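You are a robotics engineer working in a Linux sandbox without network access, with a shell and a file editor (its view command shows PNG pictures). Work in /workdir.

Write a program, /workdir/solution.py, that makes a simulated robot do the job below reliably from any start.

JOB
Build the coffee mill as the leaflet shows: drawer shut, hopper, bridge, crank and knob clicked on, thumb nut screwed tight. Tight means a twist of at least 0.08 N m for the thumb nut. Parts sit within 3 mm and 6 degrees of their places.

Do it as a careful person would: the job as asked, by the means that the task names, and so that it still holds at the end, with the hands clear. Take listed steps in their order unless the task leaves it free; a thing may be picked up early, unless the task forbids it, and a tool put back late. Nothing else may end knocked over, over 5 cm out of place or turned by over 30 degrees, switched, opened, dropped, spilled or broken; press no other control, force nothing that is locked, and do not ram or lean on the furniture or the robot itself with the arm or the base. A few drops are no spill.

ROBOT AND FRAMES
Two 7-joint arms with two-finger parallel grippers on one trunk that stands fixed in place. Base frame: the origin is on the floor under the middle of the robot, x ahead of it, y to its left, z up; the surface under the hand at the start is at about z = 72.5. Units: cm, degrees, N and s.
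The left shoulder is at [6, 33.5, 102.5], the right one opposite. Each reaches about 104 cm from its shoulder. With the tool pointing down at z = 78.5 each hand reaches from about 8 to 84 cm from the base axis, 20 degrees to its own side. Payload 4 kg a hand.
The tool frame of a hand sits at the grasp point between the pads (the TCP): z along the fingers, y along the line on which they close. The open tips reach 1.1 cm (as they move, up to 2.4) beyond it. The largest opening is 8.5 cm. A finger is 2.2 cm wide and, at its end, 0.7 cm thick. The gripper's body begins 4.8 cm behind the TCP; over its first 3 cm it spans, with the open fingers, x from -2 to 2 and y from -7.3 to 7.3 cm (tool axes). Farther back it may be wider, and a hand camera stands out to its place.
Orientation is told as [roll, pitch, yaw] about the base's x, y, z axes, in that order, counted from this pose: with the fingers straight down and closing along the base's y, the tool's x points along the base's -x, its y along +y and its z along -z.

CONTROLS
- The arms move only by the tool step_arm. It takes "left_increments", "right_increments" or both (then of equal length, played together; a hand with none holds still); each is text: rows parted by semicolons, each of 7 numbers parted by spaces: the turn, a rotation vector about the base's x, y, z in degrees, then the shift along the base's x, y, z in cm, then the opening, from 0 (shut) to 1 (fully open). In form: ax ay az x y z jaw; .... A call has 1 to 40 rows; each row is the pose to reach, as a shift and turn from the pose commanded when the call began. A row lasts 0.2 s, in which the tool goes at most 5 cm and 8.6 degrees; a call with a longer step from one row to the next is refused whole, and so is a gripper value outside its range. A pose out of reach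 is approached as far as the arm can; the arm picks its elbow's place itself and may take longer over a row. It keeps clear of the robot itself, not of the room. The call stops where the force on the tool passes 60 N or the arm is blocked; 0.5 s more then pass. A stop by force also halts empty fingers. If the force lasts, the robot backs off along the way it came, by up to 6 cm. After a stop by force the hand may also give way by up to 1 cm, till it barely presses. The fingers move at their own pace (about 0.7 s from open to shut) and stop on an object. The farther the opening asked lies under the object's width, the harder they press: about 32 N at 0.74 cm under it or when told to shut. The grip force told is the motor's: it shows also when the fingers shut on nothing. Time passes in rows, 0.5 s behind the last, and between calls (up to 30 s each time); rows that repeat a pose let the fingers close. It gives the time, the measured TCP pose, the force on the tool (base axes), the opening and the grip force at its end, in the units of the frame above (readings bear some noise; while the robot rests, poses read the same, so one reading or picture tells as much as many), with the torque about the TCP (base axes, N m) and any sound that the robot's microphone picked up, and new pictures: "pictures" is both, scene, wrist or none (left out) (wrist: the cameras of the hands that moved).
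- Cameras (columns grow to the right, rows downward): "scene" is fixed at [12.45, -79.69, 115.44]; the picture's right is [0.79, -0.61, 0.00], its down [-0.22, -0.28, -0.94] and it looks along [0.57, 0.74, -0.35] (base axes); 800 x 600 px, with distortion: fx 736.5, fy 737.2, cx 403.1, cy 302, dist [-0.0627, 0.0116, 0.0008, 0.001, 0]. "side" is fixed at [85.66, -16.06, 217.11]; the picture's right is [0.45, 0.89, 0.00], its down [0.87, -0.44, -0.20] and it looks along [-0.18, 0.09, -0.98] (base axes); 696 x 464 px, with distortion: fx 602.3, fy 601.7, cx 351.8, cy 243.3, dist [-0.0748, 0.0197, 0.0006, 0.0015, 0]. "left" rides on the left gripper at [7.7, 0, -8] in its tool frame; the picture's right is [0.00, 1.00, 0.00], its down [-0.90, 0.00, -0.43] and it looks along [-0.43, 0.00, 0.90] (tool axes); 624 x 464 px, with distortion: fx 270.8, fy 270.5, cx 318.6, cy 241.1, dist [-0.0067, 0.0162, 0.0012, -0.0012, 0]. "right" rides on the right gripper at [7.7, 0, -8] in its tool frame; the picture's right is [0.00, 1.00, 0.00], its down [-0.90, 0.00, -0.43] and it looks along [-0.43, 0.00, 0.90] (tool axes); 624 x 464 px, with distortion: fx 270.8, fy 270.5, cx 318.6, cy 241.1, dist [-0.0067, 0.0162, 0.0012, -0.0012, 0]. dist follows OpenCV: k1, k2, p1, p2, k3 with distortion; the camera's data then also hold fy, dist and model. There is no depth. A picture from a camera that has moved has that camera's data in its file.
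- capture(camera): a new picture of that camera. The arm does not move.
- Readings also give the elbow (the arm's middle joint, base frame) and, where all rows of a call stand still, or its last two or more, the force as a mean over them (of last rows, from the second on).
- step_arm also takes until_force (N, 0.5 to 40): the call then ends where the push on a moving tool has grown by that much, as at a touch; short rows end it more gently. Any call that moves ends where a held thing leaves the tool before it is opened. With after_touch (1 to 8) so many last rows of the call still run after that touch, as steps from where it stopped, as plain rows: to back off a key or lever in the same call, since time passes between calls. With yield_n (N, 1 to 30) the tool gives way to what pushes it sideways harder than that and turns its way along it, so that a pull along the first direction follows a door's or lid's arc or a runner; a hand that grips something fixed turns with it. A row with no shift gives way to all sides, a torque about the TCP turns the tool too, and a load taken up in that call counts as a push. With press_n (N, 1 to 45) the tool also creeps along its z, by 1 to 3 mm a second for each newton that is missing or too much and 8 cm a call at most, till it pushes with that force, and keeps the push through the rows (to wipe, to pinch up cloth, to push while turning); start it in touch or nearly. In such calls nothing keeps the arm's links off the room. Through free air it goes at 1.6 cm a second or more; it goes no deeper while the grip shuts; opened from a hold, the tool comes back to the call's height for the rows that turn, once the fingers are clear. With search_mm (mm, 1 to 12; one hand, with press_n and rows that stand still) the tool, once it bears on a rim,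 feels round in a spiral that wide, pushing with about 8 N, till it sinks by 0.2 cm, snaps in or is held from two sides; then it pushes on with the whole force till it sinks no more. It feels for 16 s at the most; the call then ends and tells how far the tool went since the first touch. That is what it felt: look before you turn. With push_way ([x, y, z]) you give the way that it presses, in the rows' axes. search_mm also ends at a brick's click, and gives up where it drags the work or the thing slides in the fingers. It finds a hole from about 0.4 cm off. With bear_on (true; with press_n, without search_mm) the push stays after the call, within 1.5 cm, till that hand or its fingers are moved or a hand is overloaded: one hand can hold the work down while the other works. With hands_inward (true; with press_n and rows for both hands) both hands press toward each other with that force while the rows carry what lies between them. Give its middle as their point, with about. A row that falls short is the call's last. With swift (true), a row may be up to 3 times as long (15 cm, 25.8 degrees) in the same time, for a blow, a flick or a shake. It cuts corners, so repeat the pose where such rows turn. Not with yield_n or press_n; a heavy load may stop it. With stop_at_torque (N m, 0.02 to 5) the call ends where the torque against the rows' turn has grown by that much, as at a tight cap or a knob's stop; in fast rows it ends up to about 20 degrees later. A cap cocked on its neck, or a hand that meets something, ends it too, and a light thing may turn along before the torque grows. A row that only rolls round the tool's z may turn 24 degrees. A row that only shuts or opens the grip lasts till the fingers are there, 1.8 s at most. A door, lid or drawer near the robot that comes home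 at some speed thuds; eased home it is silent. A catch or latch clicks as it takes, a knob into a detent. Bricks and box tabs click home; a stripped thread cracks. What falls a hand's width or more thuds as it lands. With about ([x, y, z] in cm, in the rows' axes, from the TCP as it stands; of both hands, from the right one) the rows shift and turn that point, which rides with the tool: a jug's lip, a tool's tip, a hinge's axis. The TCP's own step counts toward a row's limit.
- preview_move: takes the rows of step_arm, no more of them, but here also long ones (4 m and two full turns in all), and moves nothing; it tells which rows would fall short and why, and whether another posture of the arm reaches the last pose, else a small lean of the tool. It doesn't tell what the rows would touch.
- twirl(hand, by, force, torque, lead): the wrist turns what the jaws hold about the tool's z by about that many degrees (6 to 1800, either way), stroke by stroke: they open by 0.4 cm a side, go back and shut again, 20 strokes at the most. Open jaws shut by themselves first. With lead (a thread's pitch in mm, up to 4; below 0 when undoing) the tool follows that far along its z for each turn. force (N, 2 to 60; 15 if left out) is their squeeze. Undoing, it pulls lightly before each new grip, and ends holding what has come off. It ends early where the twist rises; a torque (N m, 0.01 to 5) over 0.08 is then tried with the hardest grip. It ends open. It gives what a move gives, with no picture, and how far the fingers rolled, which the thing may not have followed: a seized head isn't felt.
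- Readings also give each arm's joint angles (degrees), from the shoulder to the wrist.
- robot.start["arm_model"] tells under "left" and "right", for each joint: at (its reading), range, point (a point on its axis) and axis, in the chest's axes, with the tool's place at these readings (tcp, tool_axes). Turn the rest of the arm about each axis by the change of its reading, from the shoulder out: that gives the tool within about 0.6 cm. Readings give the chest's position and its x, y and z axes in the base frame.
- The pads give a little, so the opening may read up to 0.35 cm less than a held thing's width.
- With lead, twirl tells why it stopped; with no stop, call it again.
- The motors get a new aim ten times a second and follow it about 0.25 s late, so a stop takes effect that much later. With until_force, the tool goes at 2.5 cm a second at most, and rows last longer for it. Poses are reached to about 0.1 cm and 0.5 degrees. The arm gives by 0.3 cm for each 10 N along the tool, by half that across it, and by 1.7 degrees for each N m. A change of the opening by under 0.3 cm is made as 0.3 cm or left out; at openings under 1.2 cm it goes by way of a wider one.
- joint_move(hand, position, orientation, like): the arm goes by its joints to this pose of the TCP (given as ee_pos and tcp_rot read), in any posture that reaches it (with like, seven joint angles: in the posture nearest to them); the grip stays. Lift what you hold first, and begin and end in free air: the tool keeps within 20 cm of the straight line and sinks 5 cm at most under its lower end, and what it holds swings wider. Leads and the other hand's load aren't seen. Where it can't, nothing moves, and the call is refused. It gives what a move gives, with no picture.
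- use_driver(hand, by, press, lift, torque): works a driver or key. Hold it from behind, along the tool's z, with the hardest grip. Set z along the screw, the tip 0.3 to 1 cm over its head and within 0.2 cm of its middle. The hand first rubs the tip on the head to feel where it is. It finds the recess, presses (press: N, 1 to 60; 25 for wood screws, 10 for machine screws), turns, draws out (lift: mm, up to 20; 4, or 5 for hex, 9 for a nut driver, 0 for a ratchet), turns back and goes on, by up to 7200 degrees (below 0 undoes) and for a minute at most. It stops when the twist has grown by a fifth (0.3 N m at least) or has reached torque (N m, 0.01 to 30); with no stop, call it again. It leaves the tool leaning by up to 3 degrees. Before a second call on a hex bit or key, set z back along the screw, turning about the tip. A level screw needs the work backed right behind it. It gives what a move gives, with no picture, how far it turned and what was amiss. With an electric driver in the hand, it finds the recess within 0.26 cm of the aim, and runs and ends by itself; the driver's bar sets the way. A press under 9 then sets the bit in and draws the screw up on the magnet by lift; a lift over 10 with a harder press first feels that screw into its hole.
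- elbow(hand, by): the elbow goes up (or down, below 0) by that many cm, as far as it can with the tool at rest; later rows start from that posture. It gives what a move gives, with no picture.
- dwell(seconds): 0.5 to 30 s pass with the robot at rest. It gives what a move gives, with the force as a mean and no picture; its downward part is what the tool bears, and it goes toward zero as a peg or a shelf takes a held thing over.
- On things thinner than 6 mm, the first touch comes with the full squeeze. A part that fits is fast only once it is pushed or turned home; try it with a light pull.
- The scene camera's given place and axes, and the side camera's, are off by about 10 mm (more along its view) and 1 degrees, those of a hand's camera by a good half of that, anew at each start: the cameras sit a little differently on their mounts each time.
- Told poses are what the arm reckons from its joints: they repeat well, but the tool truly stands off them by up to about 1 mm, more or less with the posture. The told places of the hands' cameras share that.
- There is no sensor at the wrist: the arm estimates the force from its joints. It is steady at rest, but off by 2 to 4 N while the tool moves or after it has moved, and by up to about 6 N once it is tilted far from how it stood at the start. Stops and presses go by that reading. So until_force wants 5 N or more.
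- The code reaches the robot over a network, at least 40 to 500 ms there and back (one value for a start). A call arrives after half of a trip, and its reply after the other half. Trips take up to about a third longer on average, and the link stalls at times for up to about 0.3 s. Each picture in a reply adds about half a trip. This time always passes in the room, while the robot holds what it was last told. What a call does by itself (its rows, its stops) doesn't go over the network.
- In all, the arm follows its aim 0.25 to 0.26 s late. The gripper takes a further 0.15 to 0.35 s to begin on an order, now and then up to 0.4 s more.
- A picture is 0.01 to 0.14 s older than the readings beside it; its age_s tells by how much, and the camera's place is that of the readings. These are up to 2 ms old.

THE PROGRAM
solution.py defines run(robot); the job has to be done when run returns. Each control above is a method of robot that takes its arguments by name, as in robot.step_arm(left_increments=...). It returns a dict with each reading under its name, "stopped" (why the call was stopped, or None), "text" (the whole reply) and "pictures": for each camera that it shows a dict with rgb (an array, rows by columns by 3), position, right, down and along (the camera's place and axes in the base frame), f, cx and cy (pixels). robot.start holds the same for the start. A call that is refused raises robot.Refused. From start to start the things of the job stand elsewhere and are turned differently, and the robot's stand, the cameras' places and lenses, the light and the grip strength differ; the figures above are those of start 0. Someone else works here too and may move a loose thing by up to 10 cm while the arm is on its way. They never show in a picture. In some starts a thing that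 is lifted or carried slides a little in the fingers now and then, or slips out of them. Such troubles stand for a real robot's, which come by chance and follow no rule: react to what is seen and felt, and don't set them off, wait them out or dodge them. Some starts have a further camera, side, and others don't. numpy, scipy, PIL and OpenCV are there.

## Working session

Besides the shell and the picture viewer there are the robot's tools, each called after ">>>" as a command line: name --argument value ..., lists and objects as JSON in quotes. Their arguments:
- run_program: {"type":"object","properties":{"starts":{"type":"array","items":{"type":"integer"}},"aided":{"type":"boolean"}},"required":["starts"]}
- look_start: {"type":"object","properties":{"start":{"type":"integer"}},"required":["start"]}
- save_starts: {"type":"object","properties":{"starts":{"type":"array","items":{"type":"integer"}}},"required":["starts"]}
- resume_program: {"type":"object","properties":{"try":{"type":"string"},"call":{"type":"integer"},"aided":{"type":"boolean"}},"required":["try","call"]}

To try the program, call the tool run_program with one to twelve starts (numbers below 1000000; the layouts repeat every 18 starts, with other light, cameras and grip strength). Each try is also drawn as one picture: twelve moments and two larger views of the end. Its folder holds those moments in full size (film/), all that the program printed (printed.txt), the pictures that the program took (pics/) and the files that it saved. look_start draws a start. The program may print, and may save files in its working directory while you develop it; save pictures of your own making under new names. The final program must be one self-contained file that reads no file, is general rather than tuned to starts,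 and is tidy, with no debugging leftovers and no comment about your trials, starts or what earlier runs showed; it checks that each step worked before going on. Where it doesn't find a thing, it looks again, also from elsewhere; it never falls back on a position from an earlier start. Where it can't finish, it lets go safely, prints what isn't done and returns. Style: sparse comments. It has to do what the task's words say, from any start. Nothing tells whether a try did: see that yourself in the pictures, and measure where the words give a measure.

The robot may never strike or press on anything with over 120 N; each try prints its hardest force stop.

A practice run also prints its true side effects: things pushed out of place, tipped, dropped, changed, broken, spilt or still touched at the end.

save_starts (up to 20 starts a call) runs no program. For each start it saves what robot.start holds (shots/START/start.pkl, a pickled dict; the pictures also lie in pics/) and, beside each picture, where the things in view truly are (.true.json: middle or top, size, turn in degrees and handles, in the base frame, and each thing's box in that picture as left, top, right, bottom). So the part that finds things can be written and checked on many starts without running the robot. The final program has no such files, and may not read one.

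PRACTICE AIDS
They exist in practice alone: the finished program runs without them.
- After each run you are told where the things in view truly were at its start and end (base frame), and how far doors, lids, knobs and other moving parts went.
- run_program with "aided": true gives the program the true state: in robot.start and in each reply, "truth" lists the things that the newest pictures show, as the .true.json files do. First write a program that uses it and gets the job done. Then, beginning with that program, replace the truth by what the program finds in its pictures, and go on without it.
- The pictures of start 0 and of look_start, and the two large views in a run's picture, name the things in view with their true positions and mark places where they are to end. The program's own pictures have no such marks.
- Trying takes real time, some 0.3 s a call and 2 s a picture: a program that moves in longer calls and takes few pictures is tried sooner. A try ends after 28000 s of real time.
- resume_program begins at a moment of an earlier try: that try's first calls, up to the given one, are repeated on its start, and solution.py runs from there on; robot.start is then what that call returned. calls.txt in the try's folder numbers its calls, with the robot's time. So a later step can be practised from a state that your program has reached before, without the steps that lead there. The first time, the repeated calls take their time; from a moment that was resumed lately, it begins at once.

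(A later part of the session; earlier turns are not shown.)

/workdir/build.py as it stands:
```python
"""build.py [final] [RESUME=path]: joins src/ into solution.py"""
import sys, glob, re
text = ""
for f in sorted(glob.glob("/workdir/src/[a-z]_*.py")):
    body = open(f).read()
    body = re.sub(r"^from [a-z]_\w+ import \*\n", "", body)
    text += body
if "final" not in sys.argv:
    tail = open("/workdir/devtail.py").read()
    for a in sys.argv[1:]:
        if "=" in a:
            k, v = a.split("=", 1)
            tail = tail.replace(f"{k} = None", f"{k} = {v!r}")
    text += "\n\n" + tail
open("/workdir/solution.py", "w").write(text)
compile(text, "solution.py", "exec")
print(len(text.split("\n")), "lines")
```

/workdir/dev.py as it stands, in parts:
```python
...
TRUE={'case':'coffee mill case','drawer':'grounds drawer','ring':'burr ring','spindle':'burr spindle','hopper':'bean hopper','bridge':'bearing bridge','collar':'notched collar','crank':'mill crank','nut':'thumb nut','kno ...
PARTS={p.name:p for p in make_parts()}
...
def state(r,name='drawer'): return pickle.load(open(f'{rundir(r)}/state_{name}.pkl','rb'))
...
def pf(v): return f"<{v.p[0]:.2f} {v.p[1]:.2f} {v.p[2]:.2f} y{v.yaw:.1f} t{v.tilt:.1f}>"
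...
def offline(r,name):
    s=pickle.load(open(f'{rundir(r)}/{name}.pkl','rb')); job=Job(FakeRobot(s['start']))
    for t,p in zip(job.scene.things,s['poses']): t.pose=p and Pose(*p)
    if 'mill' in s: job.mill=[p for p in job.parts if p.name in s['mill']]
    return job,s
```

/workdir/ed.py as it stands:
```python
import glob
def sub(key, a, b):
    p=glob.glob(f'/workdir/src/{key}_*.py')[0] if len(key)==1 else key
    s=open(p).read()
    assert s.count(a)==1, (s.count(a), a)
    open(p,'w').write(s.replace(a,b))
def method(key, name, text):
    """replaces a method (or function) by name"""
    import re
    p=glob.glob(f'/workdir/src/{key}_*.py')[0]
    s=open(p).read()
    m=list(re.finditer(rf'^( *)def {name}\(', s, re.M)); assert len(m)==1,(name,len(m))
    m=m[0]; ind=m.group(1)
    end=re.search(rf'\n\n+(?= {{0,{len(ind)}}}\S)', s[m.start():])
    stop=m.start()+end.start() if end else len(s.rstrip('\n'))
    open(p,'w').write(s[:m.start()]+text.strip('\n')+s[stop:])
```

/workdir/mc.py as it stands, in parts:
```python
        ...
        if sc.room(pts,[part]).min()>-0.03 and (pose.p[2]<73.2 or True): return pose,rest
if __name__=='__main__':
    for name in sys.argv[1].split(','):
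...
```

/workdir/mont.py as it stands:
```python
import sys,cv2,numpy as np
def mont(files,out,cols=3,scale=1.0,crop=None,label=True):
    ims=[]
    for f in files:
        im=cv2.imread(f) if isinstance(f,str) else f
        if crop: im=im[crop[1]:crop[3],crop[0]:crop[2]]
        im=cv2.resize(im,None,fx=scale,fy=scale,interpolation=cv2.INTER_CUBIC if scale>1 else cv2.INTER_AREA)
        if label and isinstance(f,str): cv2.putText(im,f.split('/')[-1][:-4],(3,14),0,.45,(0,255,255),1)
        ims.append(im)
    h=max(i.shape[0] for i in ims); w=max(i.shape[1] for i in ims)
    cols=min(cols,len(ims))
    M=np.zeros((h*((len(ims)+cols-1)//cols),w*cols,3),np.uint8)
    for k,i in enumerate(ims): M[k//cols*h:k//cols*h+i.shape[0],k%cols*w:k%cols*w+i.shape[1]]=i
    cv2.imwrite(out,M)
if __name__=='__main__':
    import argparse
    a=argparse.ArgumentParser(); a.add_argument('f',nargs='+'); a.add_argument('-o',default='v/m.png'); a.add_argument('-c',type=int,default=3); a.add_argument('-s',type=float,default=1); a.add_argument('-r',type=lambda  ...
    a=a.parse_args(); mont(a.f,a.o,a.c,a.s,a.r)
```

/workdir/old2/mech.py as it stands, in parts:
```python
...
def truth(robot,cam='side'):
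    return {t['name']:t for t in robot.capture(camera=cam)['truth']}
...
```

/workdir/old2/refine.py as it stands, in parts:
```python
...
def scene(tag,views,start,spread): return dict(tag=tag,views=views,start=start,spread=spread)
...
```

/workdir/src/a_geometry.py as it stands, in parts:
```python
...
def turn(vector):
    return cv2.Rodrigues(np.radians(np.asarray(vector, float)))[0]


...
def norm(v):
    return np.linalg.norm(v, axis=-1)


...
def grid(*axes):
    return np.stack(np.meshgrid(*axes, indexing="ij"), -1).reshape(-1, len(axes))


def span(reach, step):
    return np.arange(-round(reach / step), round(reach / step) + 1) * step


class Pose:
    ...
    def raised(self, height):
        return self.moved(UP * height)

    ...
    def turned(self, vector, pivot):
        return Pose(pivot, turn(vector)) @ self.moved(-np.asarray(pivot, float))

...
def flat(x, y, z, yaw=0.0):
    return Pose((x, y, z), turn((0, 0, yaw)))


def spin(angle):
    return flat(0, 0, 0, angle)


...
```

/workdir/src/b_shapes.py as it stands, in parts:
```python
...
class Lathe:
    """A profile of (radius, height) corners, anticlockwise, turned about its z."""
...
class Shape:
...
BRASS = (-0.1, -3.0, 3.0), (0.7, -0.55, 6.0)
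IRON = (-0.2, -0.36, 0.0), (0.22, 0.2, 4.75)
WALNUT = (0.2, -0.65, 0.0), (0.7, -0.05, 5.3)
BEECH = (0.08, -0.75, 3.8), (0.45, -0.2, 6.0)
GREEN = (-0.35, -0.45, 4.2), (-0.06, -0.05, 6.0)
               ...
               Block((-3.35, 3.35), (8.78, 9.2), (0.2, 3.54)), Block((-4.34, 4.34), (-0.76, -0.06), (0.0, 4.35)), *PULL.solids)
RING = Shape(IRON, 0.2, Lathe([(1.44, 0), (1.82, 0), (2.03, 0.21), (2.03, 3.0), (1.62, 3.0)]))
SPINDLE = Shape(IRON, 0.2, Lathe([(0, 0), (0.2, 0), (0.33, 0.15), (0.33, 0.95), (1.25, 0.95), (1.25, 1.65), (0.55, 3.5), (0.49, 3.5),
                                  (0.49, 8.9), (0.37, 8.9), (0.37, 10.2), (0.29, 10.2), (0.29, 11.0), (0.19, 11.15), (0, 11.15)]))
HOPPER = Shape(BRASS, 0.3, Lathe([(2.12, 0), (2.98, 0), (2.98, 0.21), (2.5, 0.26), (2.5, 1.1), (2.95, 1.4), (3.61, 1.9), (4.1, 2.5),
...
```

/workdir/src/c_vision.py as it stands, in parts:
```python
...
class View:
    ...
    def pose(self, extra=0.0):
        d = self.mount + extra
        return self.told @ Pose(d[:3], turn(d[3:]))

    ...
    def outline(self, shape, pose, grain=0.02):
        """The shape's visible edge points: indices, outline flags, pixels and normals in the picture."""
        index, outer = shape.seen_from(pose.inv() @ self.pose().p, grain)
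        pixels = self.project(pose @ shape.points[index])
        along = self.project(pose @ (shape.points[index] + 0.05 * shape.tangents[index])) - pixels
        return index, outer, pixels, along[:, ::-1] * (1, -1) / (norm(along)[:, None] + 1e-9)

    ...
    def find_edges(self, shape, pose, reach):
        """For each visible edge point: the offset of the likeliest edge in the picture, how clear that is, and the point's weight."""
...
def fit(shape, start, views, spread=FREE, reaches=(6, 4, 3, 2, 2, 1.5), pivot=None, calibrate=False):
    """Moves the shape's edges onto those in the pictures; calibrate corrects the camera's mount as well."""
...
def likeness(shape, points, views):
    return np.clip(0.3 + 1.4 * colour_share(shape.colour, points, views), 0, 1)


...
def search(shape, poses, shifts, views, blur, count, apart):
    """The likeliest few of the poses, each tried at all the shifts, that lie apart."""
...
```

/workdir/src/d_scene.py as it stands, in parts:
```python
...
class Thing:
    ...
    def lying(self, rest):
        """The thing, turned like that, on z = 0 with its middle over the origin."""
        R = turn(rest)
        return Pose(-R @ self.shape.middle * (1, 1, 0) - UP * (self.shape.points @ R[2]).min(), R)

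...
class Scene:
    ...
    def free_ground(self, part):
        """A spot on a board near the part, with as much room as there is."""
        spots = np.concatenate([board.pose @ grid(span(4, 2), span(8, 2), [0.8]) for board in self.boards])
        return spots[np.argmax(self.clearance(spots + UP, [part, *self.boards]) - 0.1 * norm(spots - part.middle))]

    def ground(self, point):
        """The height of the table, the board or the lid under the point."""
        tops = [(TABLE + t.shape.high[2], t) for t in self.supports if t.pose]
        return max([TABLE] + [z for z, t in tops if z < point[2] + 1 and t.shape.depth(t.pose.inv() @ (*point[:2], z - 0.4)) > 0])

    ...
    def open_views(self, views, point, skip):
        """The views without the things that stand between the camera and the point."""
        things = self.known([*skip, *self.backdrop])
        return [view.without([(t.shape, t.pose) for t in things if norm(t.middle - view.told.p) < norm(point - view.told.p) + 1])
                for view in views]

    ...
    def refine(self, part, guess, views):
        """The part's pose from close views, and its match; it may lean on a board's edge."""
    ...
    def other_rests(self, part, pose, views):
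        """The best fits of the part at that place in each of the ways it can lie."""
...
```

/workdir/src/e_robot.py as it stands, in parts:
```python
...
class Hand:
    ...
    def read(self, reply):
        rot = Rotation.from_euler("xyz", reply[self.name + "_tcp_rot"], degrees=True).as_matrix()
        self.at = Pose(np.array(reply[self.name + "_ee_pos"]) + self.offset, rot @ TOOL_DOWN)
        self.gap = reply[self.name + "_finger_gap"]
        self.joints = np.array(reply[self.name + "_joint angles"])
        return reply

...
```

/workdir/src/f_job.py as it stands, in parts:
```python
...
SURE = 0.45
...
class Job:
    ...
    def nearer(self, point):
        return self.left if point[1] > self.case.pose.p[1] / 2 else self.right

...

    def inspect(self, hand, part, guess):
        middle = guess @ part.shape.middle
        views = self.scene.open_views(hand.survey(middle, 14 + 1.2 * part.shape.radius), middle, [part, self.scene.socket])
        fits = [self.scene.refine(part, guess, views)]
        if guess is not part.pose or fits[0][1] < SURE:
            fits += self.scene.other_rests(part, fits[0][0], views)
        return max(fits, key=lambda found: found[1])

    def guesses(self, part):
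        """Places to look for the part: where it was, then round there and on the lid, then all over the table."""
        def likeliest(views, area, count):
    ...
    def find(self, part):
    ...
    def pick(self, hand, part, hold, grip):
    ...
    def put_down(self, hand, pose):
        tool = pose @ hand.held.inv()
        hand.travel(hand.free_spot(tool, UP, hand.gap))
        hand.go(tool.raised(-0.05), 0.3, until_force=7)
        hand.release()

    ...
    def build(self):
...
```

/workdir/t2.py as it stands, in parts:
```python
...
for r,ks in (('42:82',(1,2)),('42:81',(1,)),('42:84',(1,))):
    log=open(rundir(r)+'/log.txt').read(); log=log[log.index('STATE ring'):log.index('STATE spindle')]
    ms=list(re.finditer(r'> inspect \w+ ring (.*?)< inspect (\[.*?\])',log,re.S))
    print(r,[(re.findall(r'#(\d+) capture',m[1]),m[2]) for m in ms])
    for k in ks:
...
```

View /workdir/v/m.png

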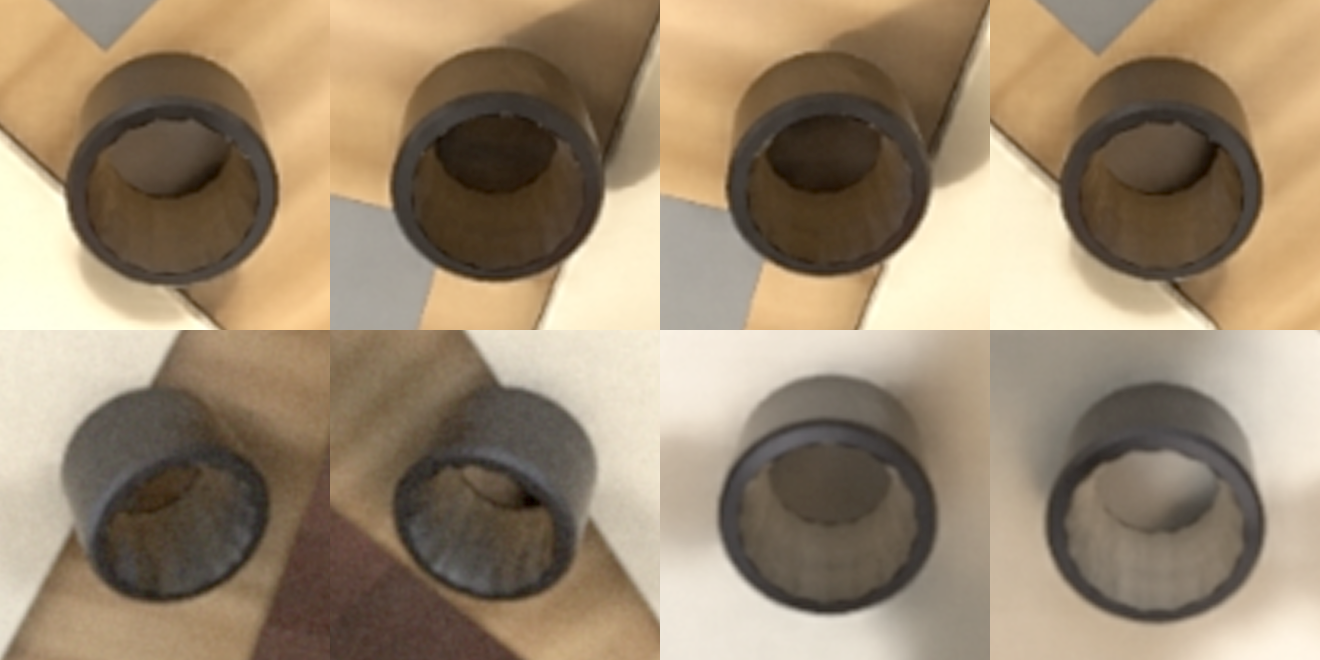

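```bash
cd /workdir && cat > an_flip.py <<'E'
from dev import *
import re
from scipy.spatial import cKDTree
def samples(name,runs):
    for d in runs:
        r=d.split('/')[-1].replace('_start',':')
        log=open(d+'/log.txt').read()
        try: state(r)
        except FileNotFoundError: continue
        for m in re.finditer(r'> inspect \w+ %s (.*?)< inspect \[<(\S+) (\S+) (\S+) y(\S+) t(\S+)> (\S+)\]'%name,log,re.S):
            ns=[int(n) for n in re.findall(r'#(\d+) capture',m[1])]
            if len(ns)!=2 or float(m[7])<0.3: continue
            vs=[view(r,n) for n in ns]; t=vs[-1].truth.get(TRUE[name])
            if t and norm(np.array(t['centre'][:2])-(float(m[2]),float(m[3])))<6: yield r,ns,vs,t,float(m[5])
def share(shape,pose,views):
    *_, offset, clear, weight = (np.concatenate(c) for c in zip(*(view.find_edges(shape, pose, 2) for view in views)))
    return (weight*clear*np.exp(-offset**2/2)).sum(),weight.sum()
def own(shape,pose,other,views,far=2.0):
    hit=tot=0
    for view in views:
        _,px,n,offset,clear,weight=view.find_edges(shape,pose,2)
        _,_,qx,qn=view.outline(shape,other)
        d=px[:,None]-qx; near=(norm(d)<4)&(np.abs((d*qn).sum(-1))<1.2)&(np.abs(n@qn.T)>0.8)
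        w=weight*~near.any(1); hit+=(w*clear*np.exp(-offset**2/2)).sum(); tot+=w.sum()
    return hit,tot
def hypotheses(part,vs,t):
    shape=part.shape; c=np.array(t['centre']); best=None
    poses=[]
    for tilt in {t['tilt'],-t['tilt']}:
        for roll in ((0,tilt,0),(tilt,0,0)) if t['tilt']>3 else ((0,0,0),):
            for a in (np.arange(0,360,10) if part.period or 10<t['tilt']<170 else [0]):
                R=turn((0,0,a))@turn(roll); poses.append(Pose(c-R@shape.middle,R))
    st=search(shape,poses,grid(span(.3,.15),span(.3,.15),[0]),vs,2,4,0.3)
    if not st: st=poses[:1]
    A=max((fit(shape,s,vs,(1,1,1,4,4,10)) for s in st),key=lambda p:(lambda h,w:h/(w+8))(*share(shape,p,vs)))
    cz={'ring':1.5,'crank':0.59,'bridge':1.2}[part.name]
    B=fit(shape,A@Pose().turned((180,0,0),np.array([0,0,cz])),vs,(1,1,1,4,4,10))
    return A,B
if __name__=='__main__':
    name=sys.argv[1]; part=PARTS[name]; runs=[d for g in sys.argv[2:] for d in sorted(glob.glob(f'/workdir/runs/{g}*'))]
    for k,(r,ns,vs,t,yaw) in enumerate(samples(name,runs)):
        if name=='crank' and r.startswith('042') and k%5: continue
        A,B=hypotheses(part,vs,t); (ha,wa),(hb,wb)=share(part.shape,A,vs),share(part.shape,B,vs)
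        (ua,va),(ub,vb)=own(part.shape,A,B,vs),own(part.shape,B,A,vs)
        print(r,ns[0],'tilt',t['tilt'],round(A.tilt),round(B.tilt),'share %.2f %.2f'%(ha/(wa+8),hb/(wb+8)),'own %.0f/%.0f %.0f/%.0f'%(ua,va,ub,vb),'llr %.0f'%(ua-.3*va-ub+.3*vb),'like %.2f'%likeness(part.shape,A@part.shape.inside,vs))
E
(OMP_NUM_THREADS=1 python an_flip.py crank 037 042 > mc1.txt 2>&1 &) ; OMP_NUM_THREADS=1 python an_flip.py ring 037 042; OMP_NUM_THREADS=1 python an_flip.py bridge 037 042; sleep 10; cat mc1.txt
```

```text
037:75 146 tilt 0 1 180 share 0.68 0.58 own 52/115 10/89 llr 35 like 1.00
037:76 170 tilt 0 1 178 share 0.69 0.55 own 68/113 17/89 llr 44 like 1.00
037:76 192 tilt 0 1 179 share 0.71 0.57 own 66/114 13/91 llr 46 like 1.00
037:77 117 tilt 0 0 179 share 0.69 0.59 own 51/111 11/88 llr 34 like 1.00
037:90 119 tilt 16 16 164 share 0.57 0.53 own 36/94 11/71 llr 18 like 1.00
042:81 162 tilt 17 18 162 share 0.58 0.56 own 28/94 11/67 llr 9 like 1.00
042:81 189 tilt 0 0 180 share 0.72 0.59 own 62/113 11/90 llr 45 like 1.00
042:82 289 tilt 0 0 179 share 0.72 0.57 own 70/113 12/89 llr 51 like 1.00
042:82 316 tilt 0 1 178 share 0.63 0.53 own 52/116 7/91 llr 38 like 0.58
042:82 320 tilt 0 1 179 share 0.67 0.55 own 56/113 8/89 llr 40 like 0.56
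042:82 360 tilt 0 1 178 share 0.62 0.52 own 50/112 8/90 llr 36 like 0.56
042:82 397 tilt 90 88 90 share 0.74 0.73 own 22/33 42/68 llr -9 like 1.00
042:84 146 tilt 0 1 179 share 0.71 0.57 own 66/114 14/91 llr 45 like 1.00
042:84 171 tilt 0 0 180 share 0.70 0.58 own 58/115 10/91 llr 42 like 1.00
037:75 232 tilt 0 1 174 share 0.66 0.50 own 58/108 11/121 llr 51 like 1.00
037:76 300 tilt 5 5 172 share 0.69 0.48 own 61/98 12/115 llr 53 like 1.00
037:77 204 tilt 0 1 176 share 0.63 0.47 own 48/102 14/116 llr 38 like 1.00
037:90 205 tilt 0 1 172 share 0.73 0.57 own 62/105 15/111 llr 49 like 1.00
042:81 504 tilt 0 3 172 share 0.67 0.48 own 56/103 11/115 llr 48 like 1.00
042:81 531 tilt 2 3 173 share 0.59 0.41 own 73/135 28/169 llr 54 like 1.00
042:82 574 tilt 0 1 171 share 0.71 0.54 own 67/115 9/117 llr 59 like 1.00
042:82 601 tilt 0 1 174 share 0.68 0.46 own 73/117 14/126 llr 62 like 1.00
042:84 531 tilt 5 5 171 share 0.68 0.47 own 57/97 8/115 llr 54 like 1.00
042:84 556 tilt 0 1 172 share 0.71 0.54 own 51/91 9/107 llr 46 like 1.00
037:75 292 tilt 0 0 179 share 0.61 0.62 own 16/38 0/4 llr 6 like 1.00
037:75 309 tilt 0 1 179 share 0.64 0.66 own 14/38 1/4 llr 3 like 1.00
037:76 359 tilt 6 6 173 share 0.69 0.71 own 14/36 0/0 llr 3 like 1.00
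037:77 264 tilt 6 7 173 share 0.68 0.68 own 16/30 0/2 llr 7 like 1.00
037:90 265 tilt 0 0 179 share 0.71 0.72 own 17/30 0/1 llr 8 like 1.00
042:81 615 tilt 0 1 178 share 0.73 0.75 own 15/31 0/2 llr 6 like 1.00
042:81 725 tilt 173 172 8 share 0.75 0.67 own 1/1 0/33 llr 10 like 1.00
042:81 832 tilt 90 88 91 share 0.66 0.64 own 12/38 1/33 llr 9 like 1.00
042:81 945 tilt 90 91 89 share 0.68 0.61 own 12/35 1/38 llr 12 like 1.00
042:81 1057 tilt 90 91 89 share 0.74 0.67 own 15/39 1/37 llr 13 like 1.00
042:81 1170 tilt 90 92 88 share 0.72 0.66 own 17/36 2/40 llr 16 like 1.00
042:81 1276 tilt 0 1 178 share 0.74 0.75 own 18/33 1/2 llr 8 like 1.00
042:81 1390 tilt 0 2 178 share 0.73 0.75 own 15/34 1/4 llr 5 like 1.00
042:81 1502 tilt 173 173 7 share 0.79 0.72 own 0/0 0/32 llr 9 like 1.00
042:82 750 tilt 3 2 178 share 0.65 0.67 own 10/31 0/0 llr 1 like 1.00
042:82 862 tilt 0 1 179 share 0.73 0.75 own 14/37 1/6 llr 3 like 1.00
042:82 974 tilt 90 91 89 share 0.50 0.48 own 10/59 6/61 llr 5 like 1.00
042:82 1079 tilt 90 91 89 share 0.69 0.64 own 15/38 1/35 llr 13 like 1.00
042:82 1190 tilt 90 89 91 share 0.65 0.59 own 12/40 1/34 llr 10 like 1.00
042:82 1302 tilt 90 91 89 share 0.69 0.64 own 14/38 1/35 llr 12 like 1.00
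042:82 1413 tilt 90 90 90 share 0.68 0.64 own 12/37 1/38 llr 11 like 1.00
042:82 1524 tilt 90 91 89 share 0.66 0.61 own 15/39 1/37 llr 13 like 1.00
042:82 1635 tilt 90 91 90 share 0.68 0.64 own 12/38 1/39 llr 11 like 1.00
042:82 1740 tilt 90 91 89 share 0.66 0.61 own 12/38 1/34 llr 10 like 1.00
042:82 1851 tilt 90 91 90 share 0.68 0.63 own 12/37 1/39 llr 12 like 1.00
042:82 1962 tilt 90 91 90 share 0.69 0.64 own 13/38 1/39 llr 12 like 1.00
042:82 2073 tilt 90 90 90 share 0.68 0.63 own 13/36 2/37 llr 11 like 1.00
042:84 668 tilt 0 2 178 share 0.70 0.73 own 22/43 0/0 llr 9 like 1.00
042:84 787 tilt 0 0 179 share 0.74 0.77 own 15/34 0/0 llr 5 like 1.00
042:84 908 tilt 173 173 7 share 0.81 0.72 own 1/1 1/33 llr 10 like 1.00
042:84 1032 tilt 0 0 179 share 0.77 0.78 own 16/31 0/2 llr 8 like 1.00
```

```bash
cd /workdir && cat > t.py <<'E'
from ed import *
sub('b','IRON = (-0.2, -0.36, 0.0), (0.22, 0.2, 4.75)\n','IRON = (-0.2, -0.36, 0.0), (0.22, 0.2, 4.75)\nSTEEL = (-0.2, -0.75, 0.0), (0.4, 0.2, 4.75)\n')
sub('b','RING = Shape(IRON,','RING = Shape(STEEL,')
sub('b','SPINDLE = Shape(IRON, 0.2, Lathe([(0, 0), (0.2, 0), (0.33, 0.15), (0.33, 0.95), (1.25, 0.95), (1.25, 1.65), (0.55, 3.5), (0.49, 3.5),\n   ','SPINDLE = Shape(STEEL, 0.2, Lathe([(0, 0), (0.2, 0), (0.33, 0.15), (0.33, 0.95), (1.25, 0.95), (1.25, 1.65), (0.55, 3.5), (0.49, 3.5),\n    ')
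method('c','match','''def support(shape, pose, views, slack=1.0):
    """How much of the shape's outline the pictures bear out, and how much of it is in sight."""
    *_, offset, clear, weight = (np.concatenate(c) for c in zip(*(view.find_edges(shape, pose, 2 * slack) for view in views)))
    return np.array([(weight * clear * np.exp(-(offset / slack) ** 2 / 2)).sum(), weight.sum()])


def match(shape, pose, views, slack=1.0):
    """The share of the outline that is borne out, lessened where the colour is wrong."""
    found, shown = support(shape, pose, views, slack)
    return found / (shown + 8) * likeness(shape, pose @ shape.inside, views)
''')
method('f','inspect','''    def inspect(self, hand, part, guess):
        """The part's pose near the guess, and its match. Of poses that match alike, the one that explains most edges wins."""
        middle = guess @ part.shape.middle
        views = self.scene.open_views(hand.survey(middle, 14 + 1.2 * part.shape.radius), middle, [part, self.scene.socket])
        fits = [self.scene.refine(part, guess, views)]
        if guess is not part.pose or fits[0][1] < SURE:
            fits += self.scene.other_rests(part, fits[0][0], views)
        least = 0.8 * max(score for _, score in fits)
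        return max((found for found in fits if found[1] >= least), key=lambda found: support(part.shape, found[0], views) @ (1, -0.2))
''')
E
python t.py; cat > hook_toss.py <<'E'
def setup(job):
    rng = np.random.default_rng(int(abs(job.left.at.p[0] * 1000 + job.right.at.p[1] * 777)) + SEED)
    real, tossed = Job.fetch, set()

    def fetch(self, part):
        if part.name not in tossed and part.name in TOSS:
            tossed.add(part.name)
            want = 180 if rng.random() < UPSIDE and len(part.rests) > 2 else 90
            def places(part, hold, grip):
                spot = Pose(self.scene.free_ground(part))
                out = []
                for _ in range(150):
                    a = rng.choice([90, 270]) if part.period and want == 90 else rng.uniform(0, 360)
                    tilt = rng.uniform(60, 180)
                    out.append((abs(tilt - want) / 8 + 0.3 * (lift := rng.uniform(0, 5)), [spot.raised(lift) @ spin(rng.uniform(0, 360)) @ part.lying(spin(a + 90) @ (tilt, 0, 0))]))
                return out
            for _ in range(3):
                self.find(part)
                if abs(part.pose.tilt - want) < 42:
                    break
                hand = self.nearer(part.middle)
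                plan = self.plan(hand, part, places)
                if plan:
                    self.pick(*plan[:4])
                    self.put_down(hand, plan[4])
                part.pose, part.last = None, part.middle
            log("DROPPED", part.name, want)
        return real(self, part)
    Job.fetch = fetch


globals().update(SEED=0, UPSIDE=0.5, TOSS="ring hopper bridge collar crank nut")
setup(job)
_persist = Job.persist
Job.persist = lambda self, step, *a, tries=3: _persist(self, step, *a, tries=tries)
job.build()
E
python build.py HOOK=/workdir/hook_toss.py; cat > t2.py <<'E'
from dev import *
import re
from an_flip import samples
for name,runs in (('ring',['042_start82']),('spindle',['042_start81','042_start84']),('crank',['037_start75','037_start76'])):
  for r,ns,vs,t,yaw in samples(name,['/workdir/runs/'+x for x in runs]):
    job,_=offline(r,'state_'+name); part=getattr(job,name)
    guess=flat(*t['centre'][:2],job.scene.ground((*t['centre'][:2],73)),t['yaw'])@part.lying(part.rests[0])
    class H:
        def survey(s,*a): return vs
    p,sc=job.inspect(H(),part,guess)
    print(name,r,ns,'true',t['tilt'],pf(p),round(sc,2),p@part.shape.middle-t['centre'])
E
OMP_NUM_THREADS=1 python t2.py
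```

```text
1695 lines
ring 042:82 [289, 291] true 0 <37.00 22.00 73.17 y-31.6 t0.4> 0.64 [-0.11 -0.   -0.13]
ring 042:82 [316, 318] true 0 <42.03 3.96 72.39 y28.6 t0.8> 0.64 [-0.09 -0.03 -0.11]
ring 042:82 [320, 322] true 0 <42.02 3.95 72.40 y12.0 t0.6> 0.67 [-0.09 -0.05 -0.1 ]
ring 042:82 [360, 362] true 0 <42.04 3.96 72.38 y12.0 t0.7> 0.63 [-0.08 -0.03 -0.12]
ring 042:82 [397, 399] true 90 <43.37 14.30 75.40 y-102.5 t90.0> 0.73 [-0.11  0.04  0.  ]
spindle 042:81 [212, 214] true 0 <69.66 8.55 73.49 y-91.3 t0.3> 0.48 [-0.02 -0.05 -0.03]
spindle 042:81 [239, 241] true 96 <61.99 1.96 73.81 y-167.6 t95.3> 0.39 [ 0.07 -0.01 -0.11]
spindle 042:81 [243, 245] true 96 <63.58 2.47 74.31 y-172.5 t77.1> 0.21 [1.78 0.49 2.15]
spindle 042:81 [283, 285] true 96 <62.01 1.97 73.83 y-166.4 t96.0> 0.36 [ 0.1  -0.01 -0.15]
spindle 042:81 [312, 314] true 96 <62.00 1.90 73.78 y-169.7 t94.4> 0.38 [ 0.06 -0.04 -0.05]
spindle 042:81 [356, 358] true 96 <61.77 2.02 73.75 y178.2 t88.0> 0.38 [-0.16 -0.09  0.54]
spindle 042:81 [360, 362] true 96 <61.83 1.93 74.22 y-168.0 t100.5> 0.39 [-0.02 -0.03 -0.19]
spindle 042:81 [368, 370] true 96 <62.03 1.98 73.84 y175.8 t97.5> 0.34 [ 0.13  0.06 -0.29]
spindle 042:81 [386, 388] true 96 <58.30 1.97 73.99 y167.8 t96.7> 0.48 [ 0.02 -0.04 -0.06]
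spindle 042:84 [194, 196] true 0 <59.16 30.46 73.51 y-5.5 t0.1> 0.42 [-0.05  0.05 -0.01]
spindle 042:84 [219, 221] true 96 <56.57 23.25 74.23 y-135.1 t101.2> 0.34 [ 0.13  0.06 -0.25]
spindle 042:84 [263, 265] true 96 <56.56 23.27 74.17 y-130.0 t100.4> 0.37 [ 0.11  0.07 -0.24]
spindle 042:84 [267, 269] true 96 <56.57 23.28 74.01 y-149.7 t98.9> 0.45 [ 0.09  0.07 -0.25]
spindle 042:84 [285, 287] true 96 <54.50 24.40 74.17 y-120.2 t100.5> 0.4 [ 0.05  0.07 -0.25]
spindle 042:84 [329, 331] true 96 <54.50 24.41 74.16 y-149.4 t100.7> 0.38 [ 0.05  0.07 -0.27]
spindle 042:84 [359, 361] true 96 <54.27 24.08 73.90 y-123.6 t95.4> 0.4 [ 0.04  0.06 -0.02]
spindle 042:84 [363, 365] true 96 <54.21 24.09 74.18 y172.7 t102.4> 0.27 [ 0.12  0.02 -0.42]
spindle 042:84 [403, 405] true 96 <54.28 24.06 73.90 y-162.2 t95.4> 0.42 [ 0.05  0.06 -0.02]
spindle 042:84 [440, 442] true 97 <49.04 32.31 74.85 y-97.3 t97.6> 0.56 [-0.14  0.1   0.01]
crank 037:75 [292, 294] true 0 <71.36 -25.32 72.50 y-83.0 t0.0> 0.61 [0.22 0.05 0.  ]
crank 037:75 [309, 311] true 0 <72.73 -28.12 72.50 y-91.0 t0.0> 0.64 [0.17 0.02 0.  ]
crank 037:76 [359, 361] true 6 <58.77 -40.07 73.42 y-27.2 t6.3> 0.69 [0.09 0.05 0.01]
```

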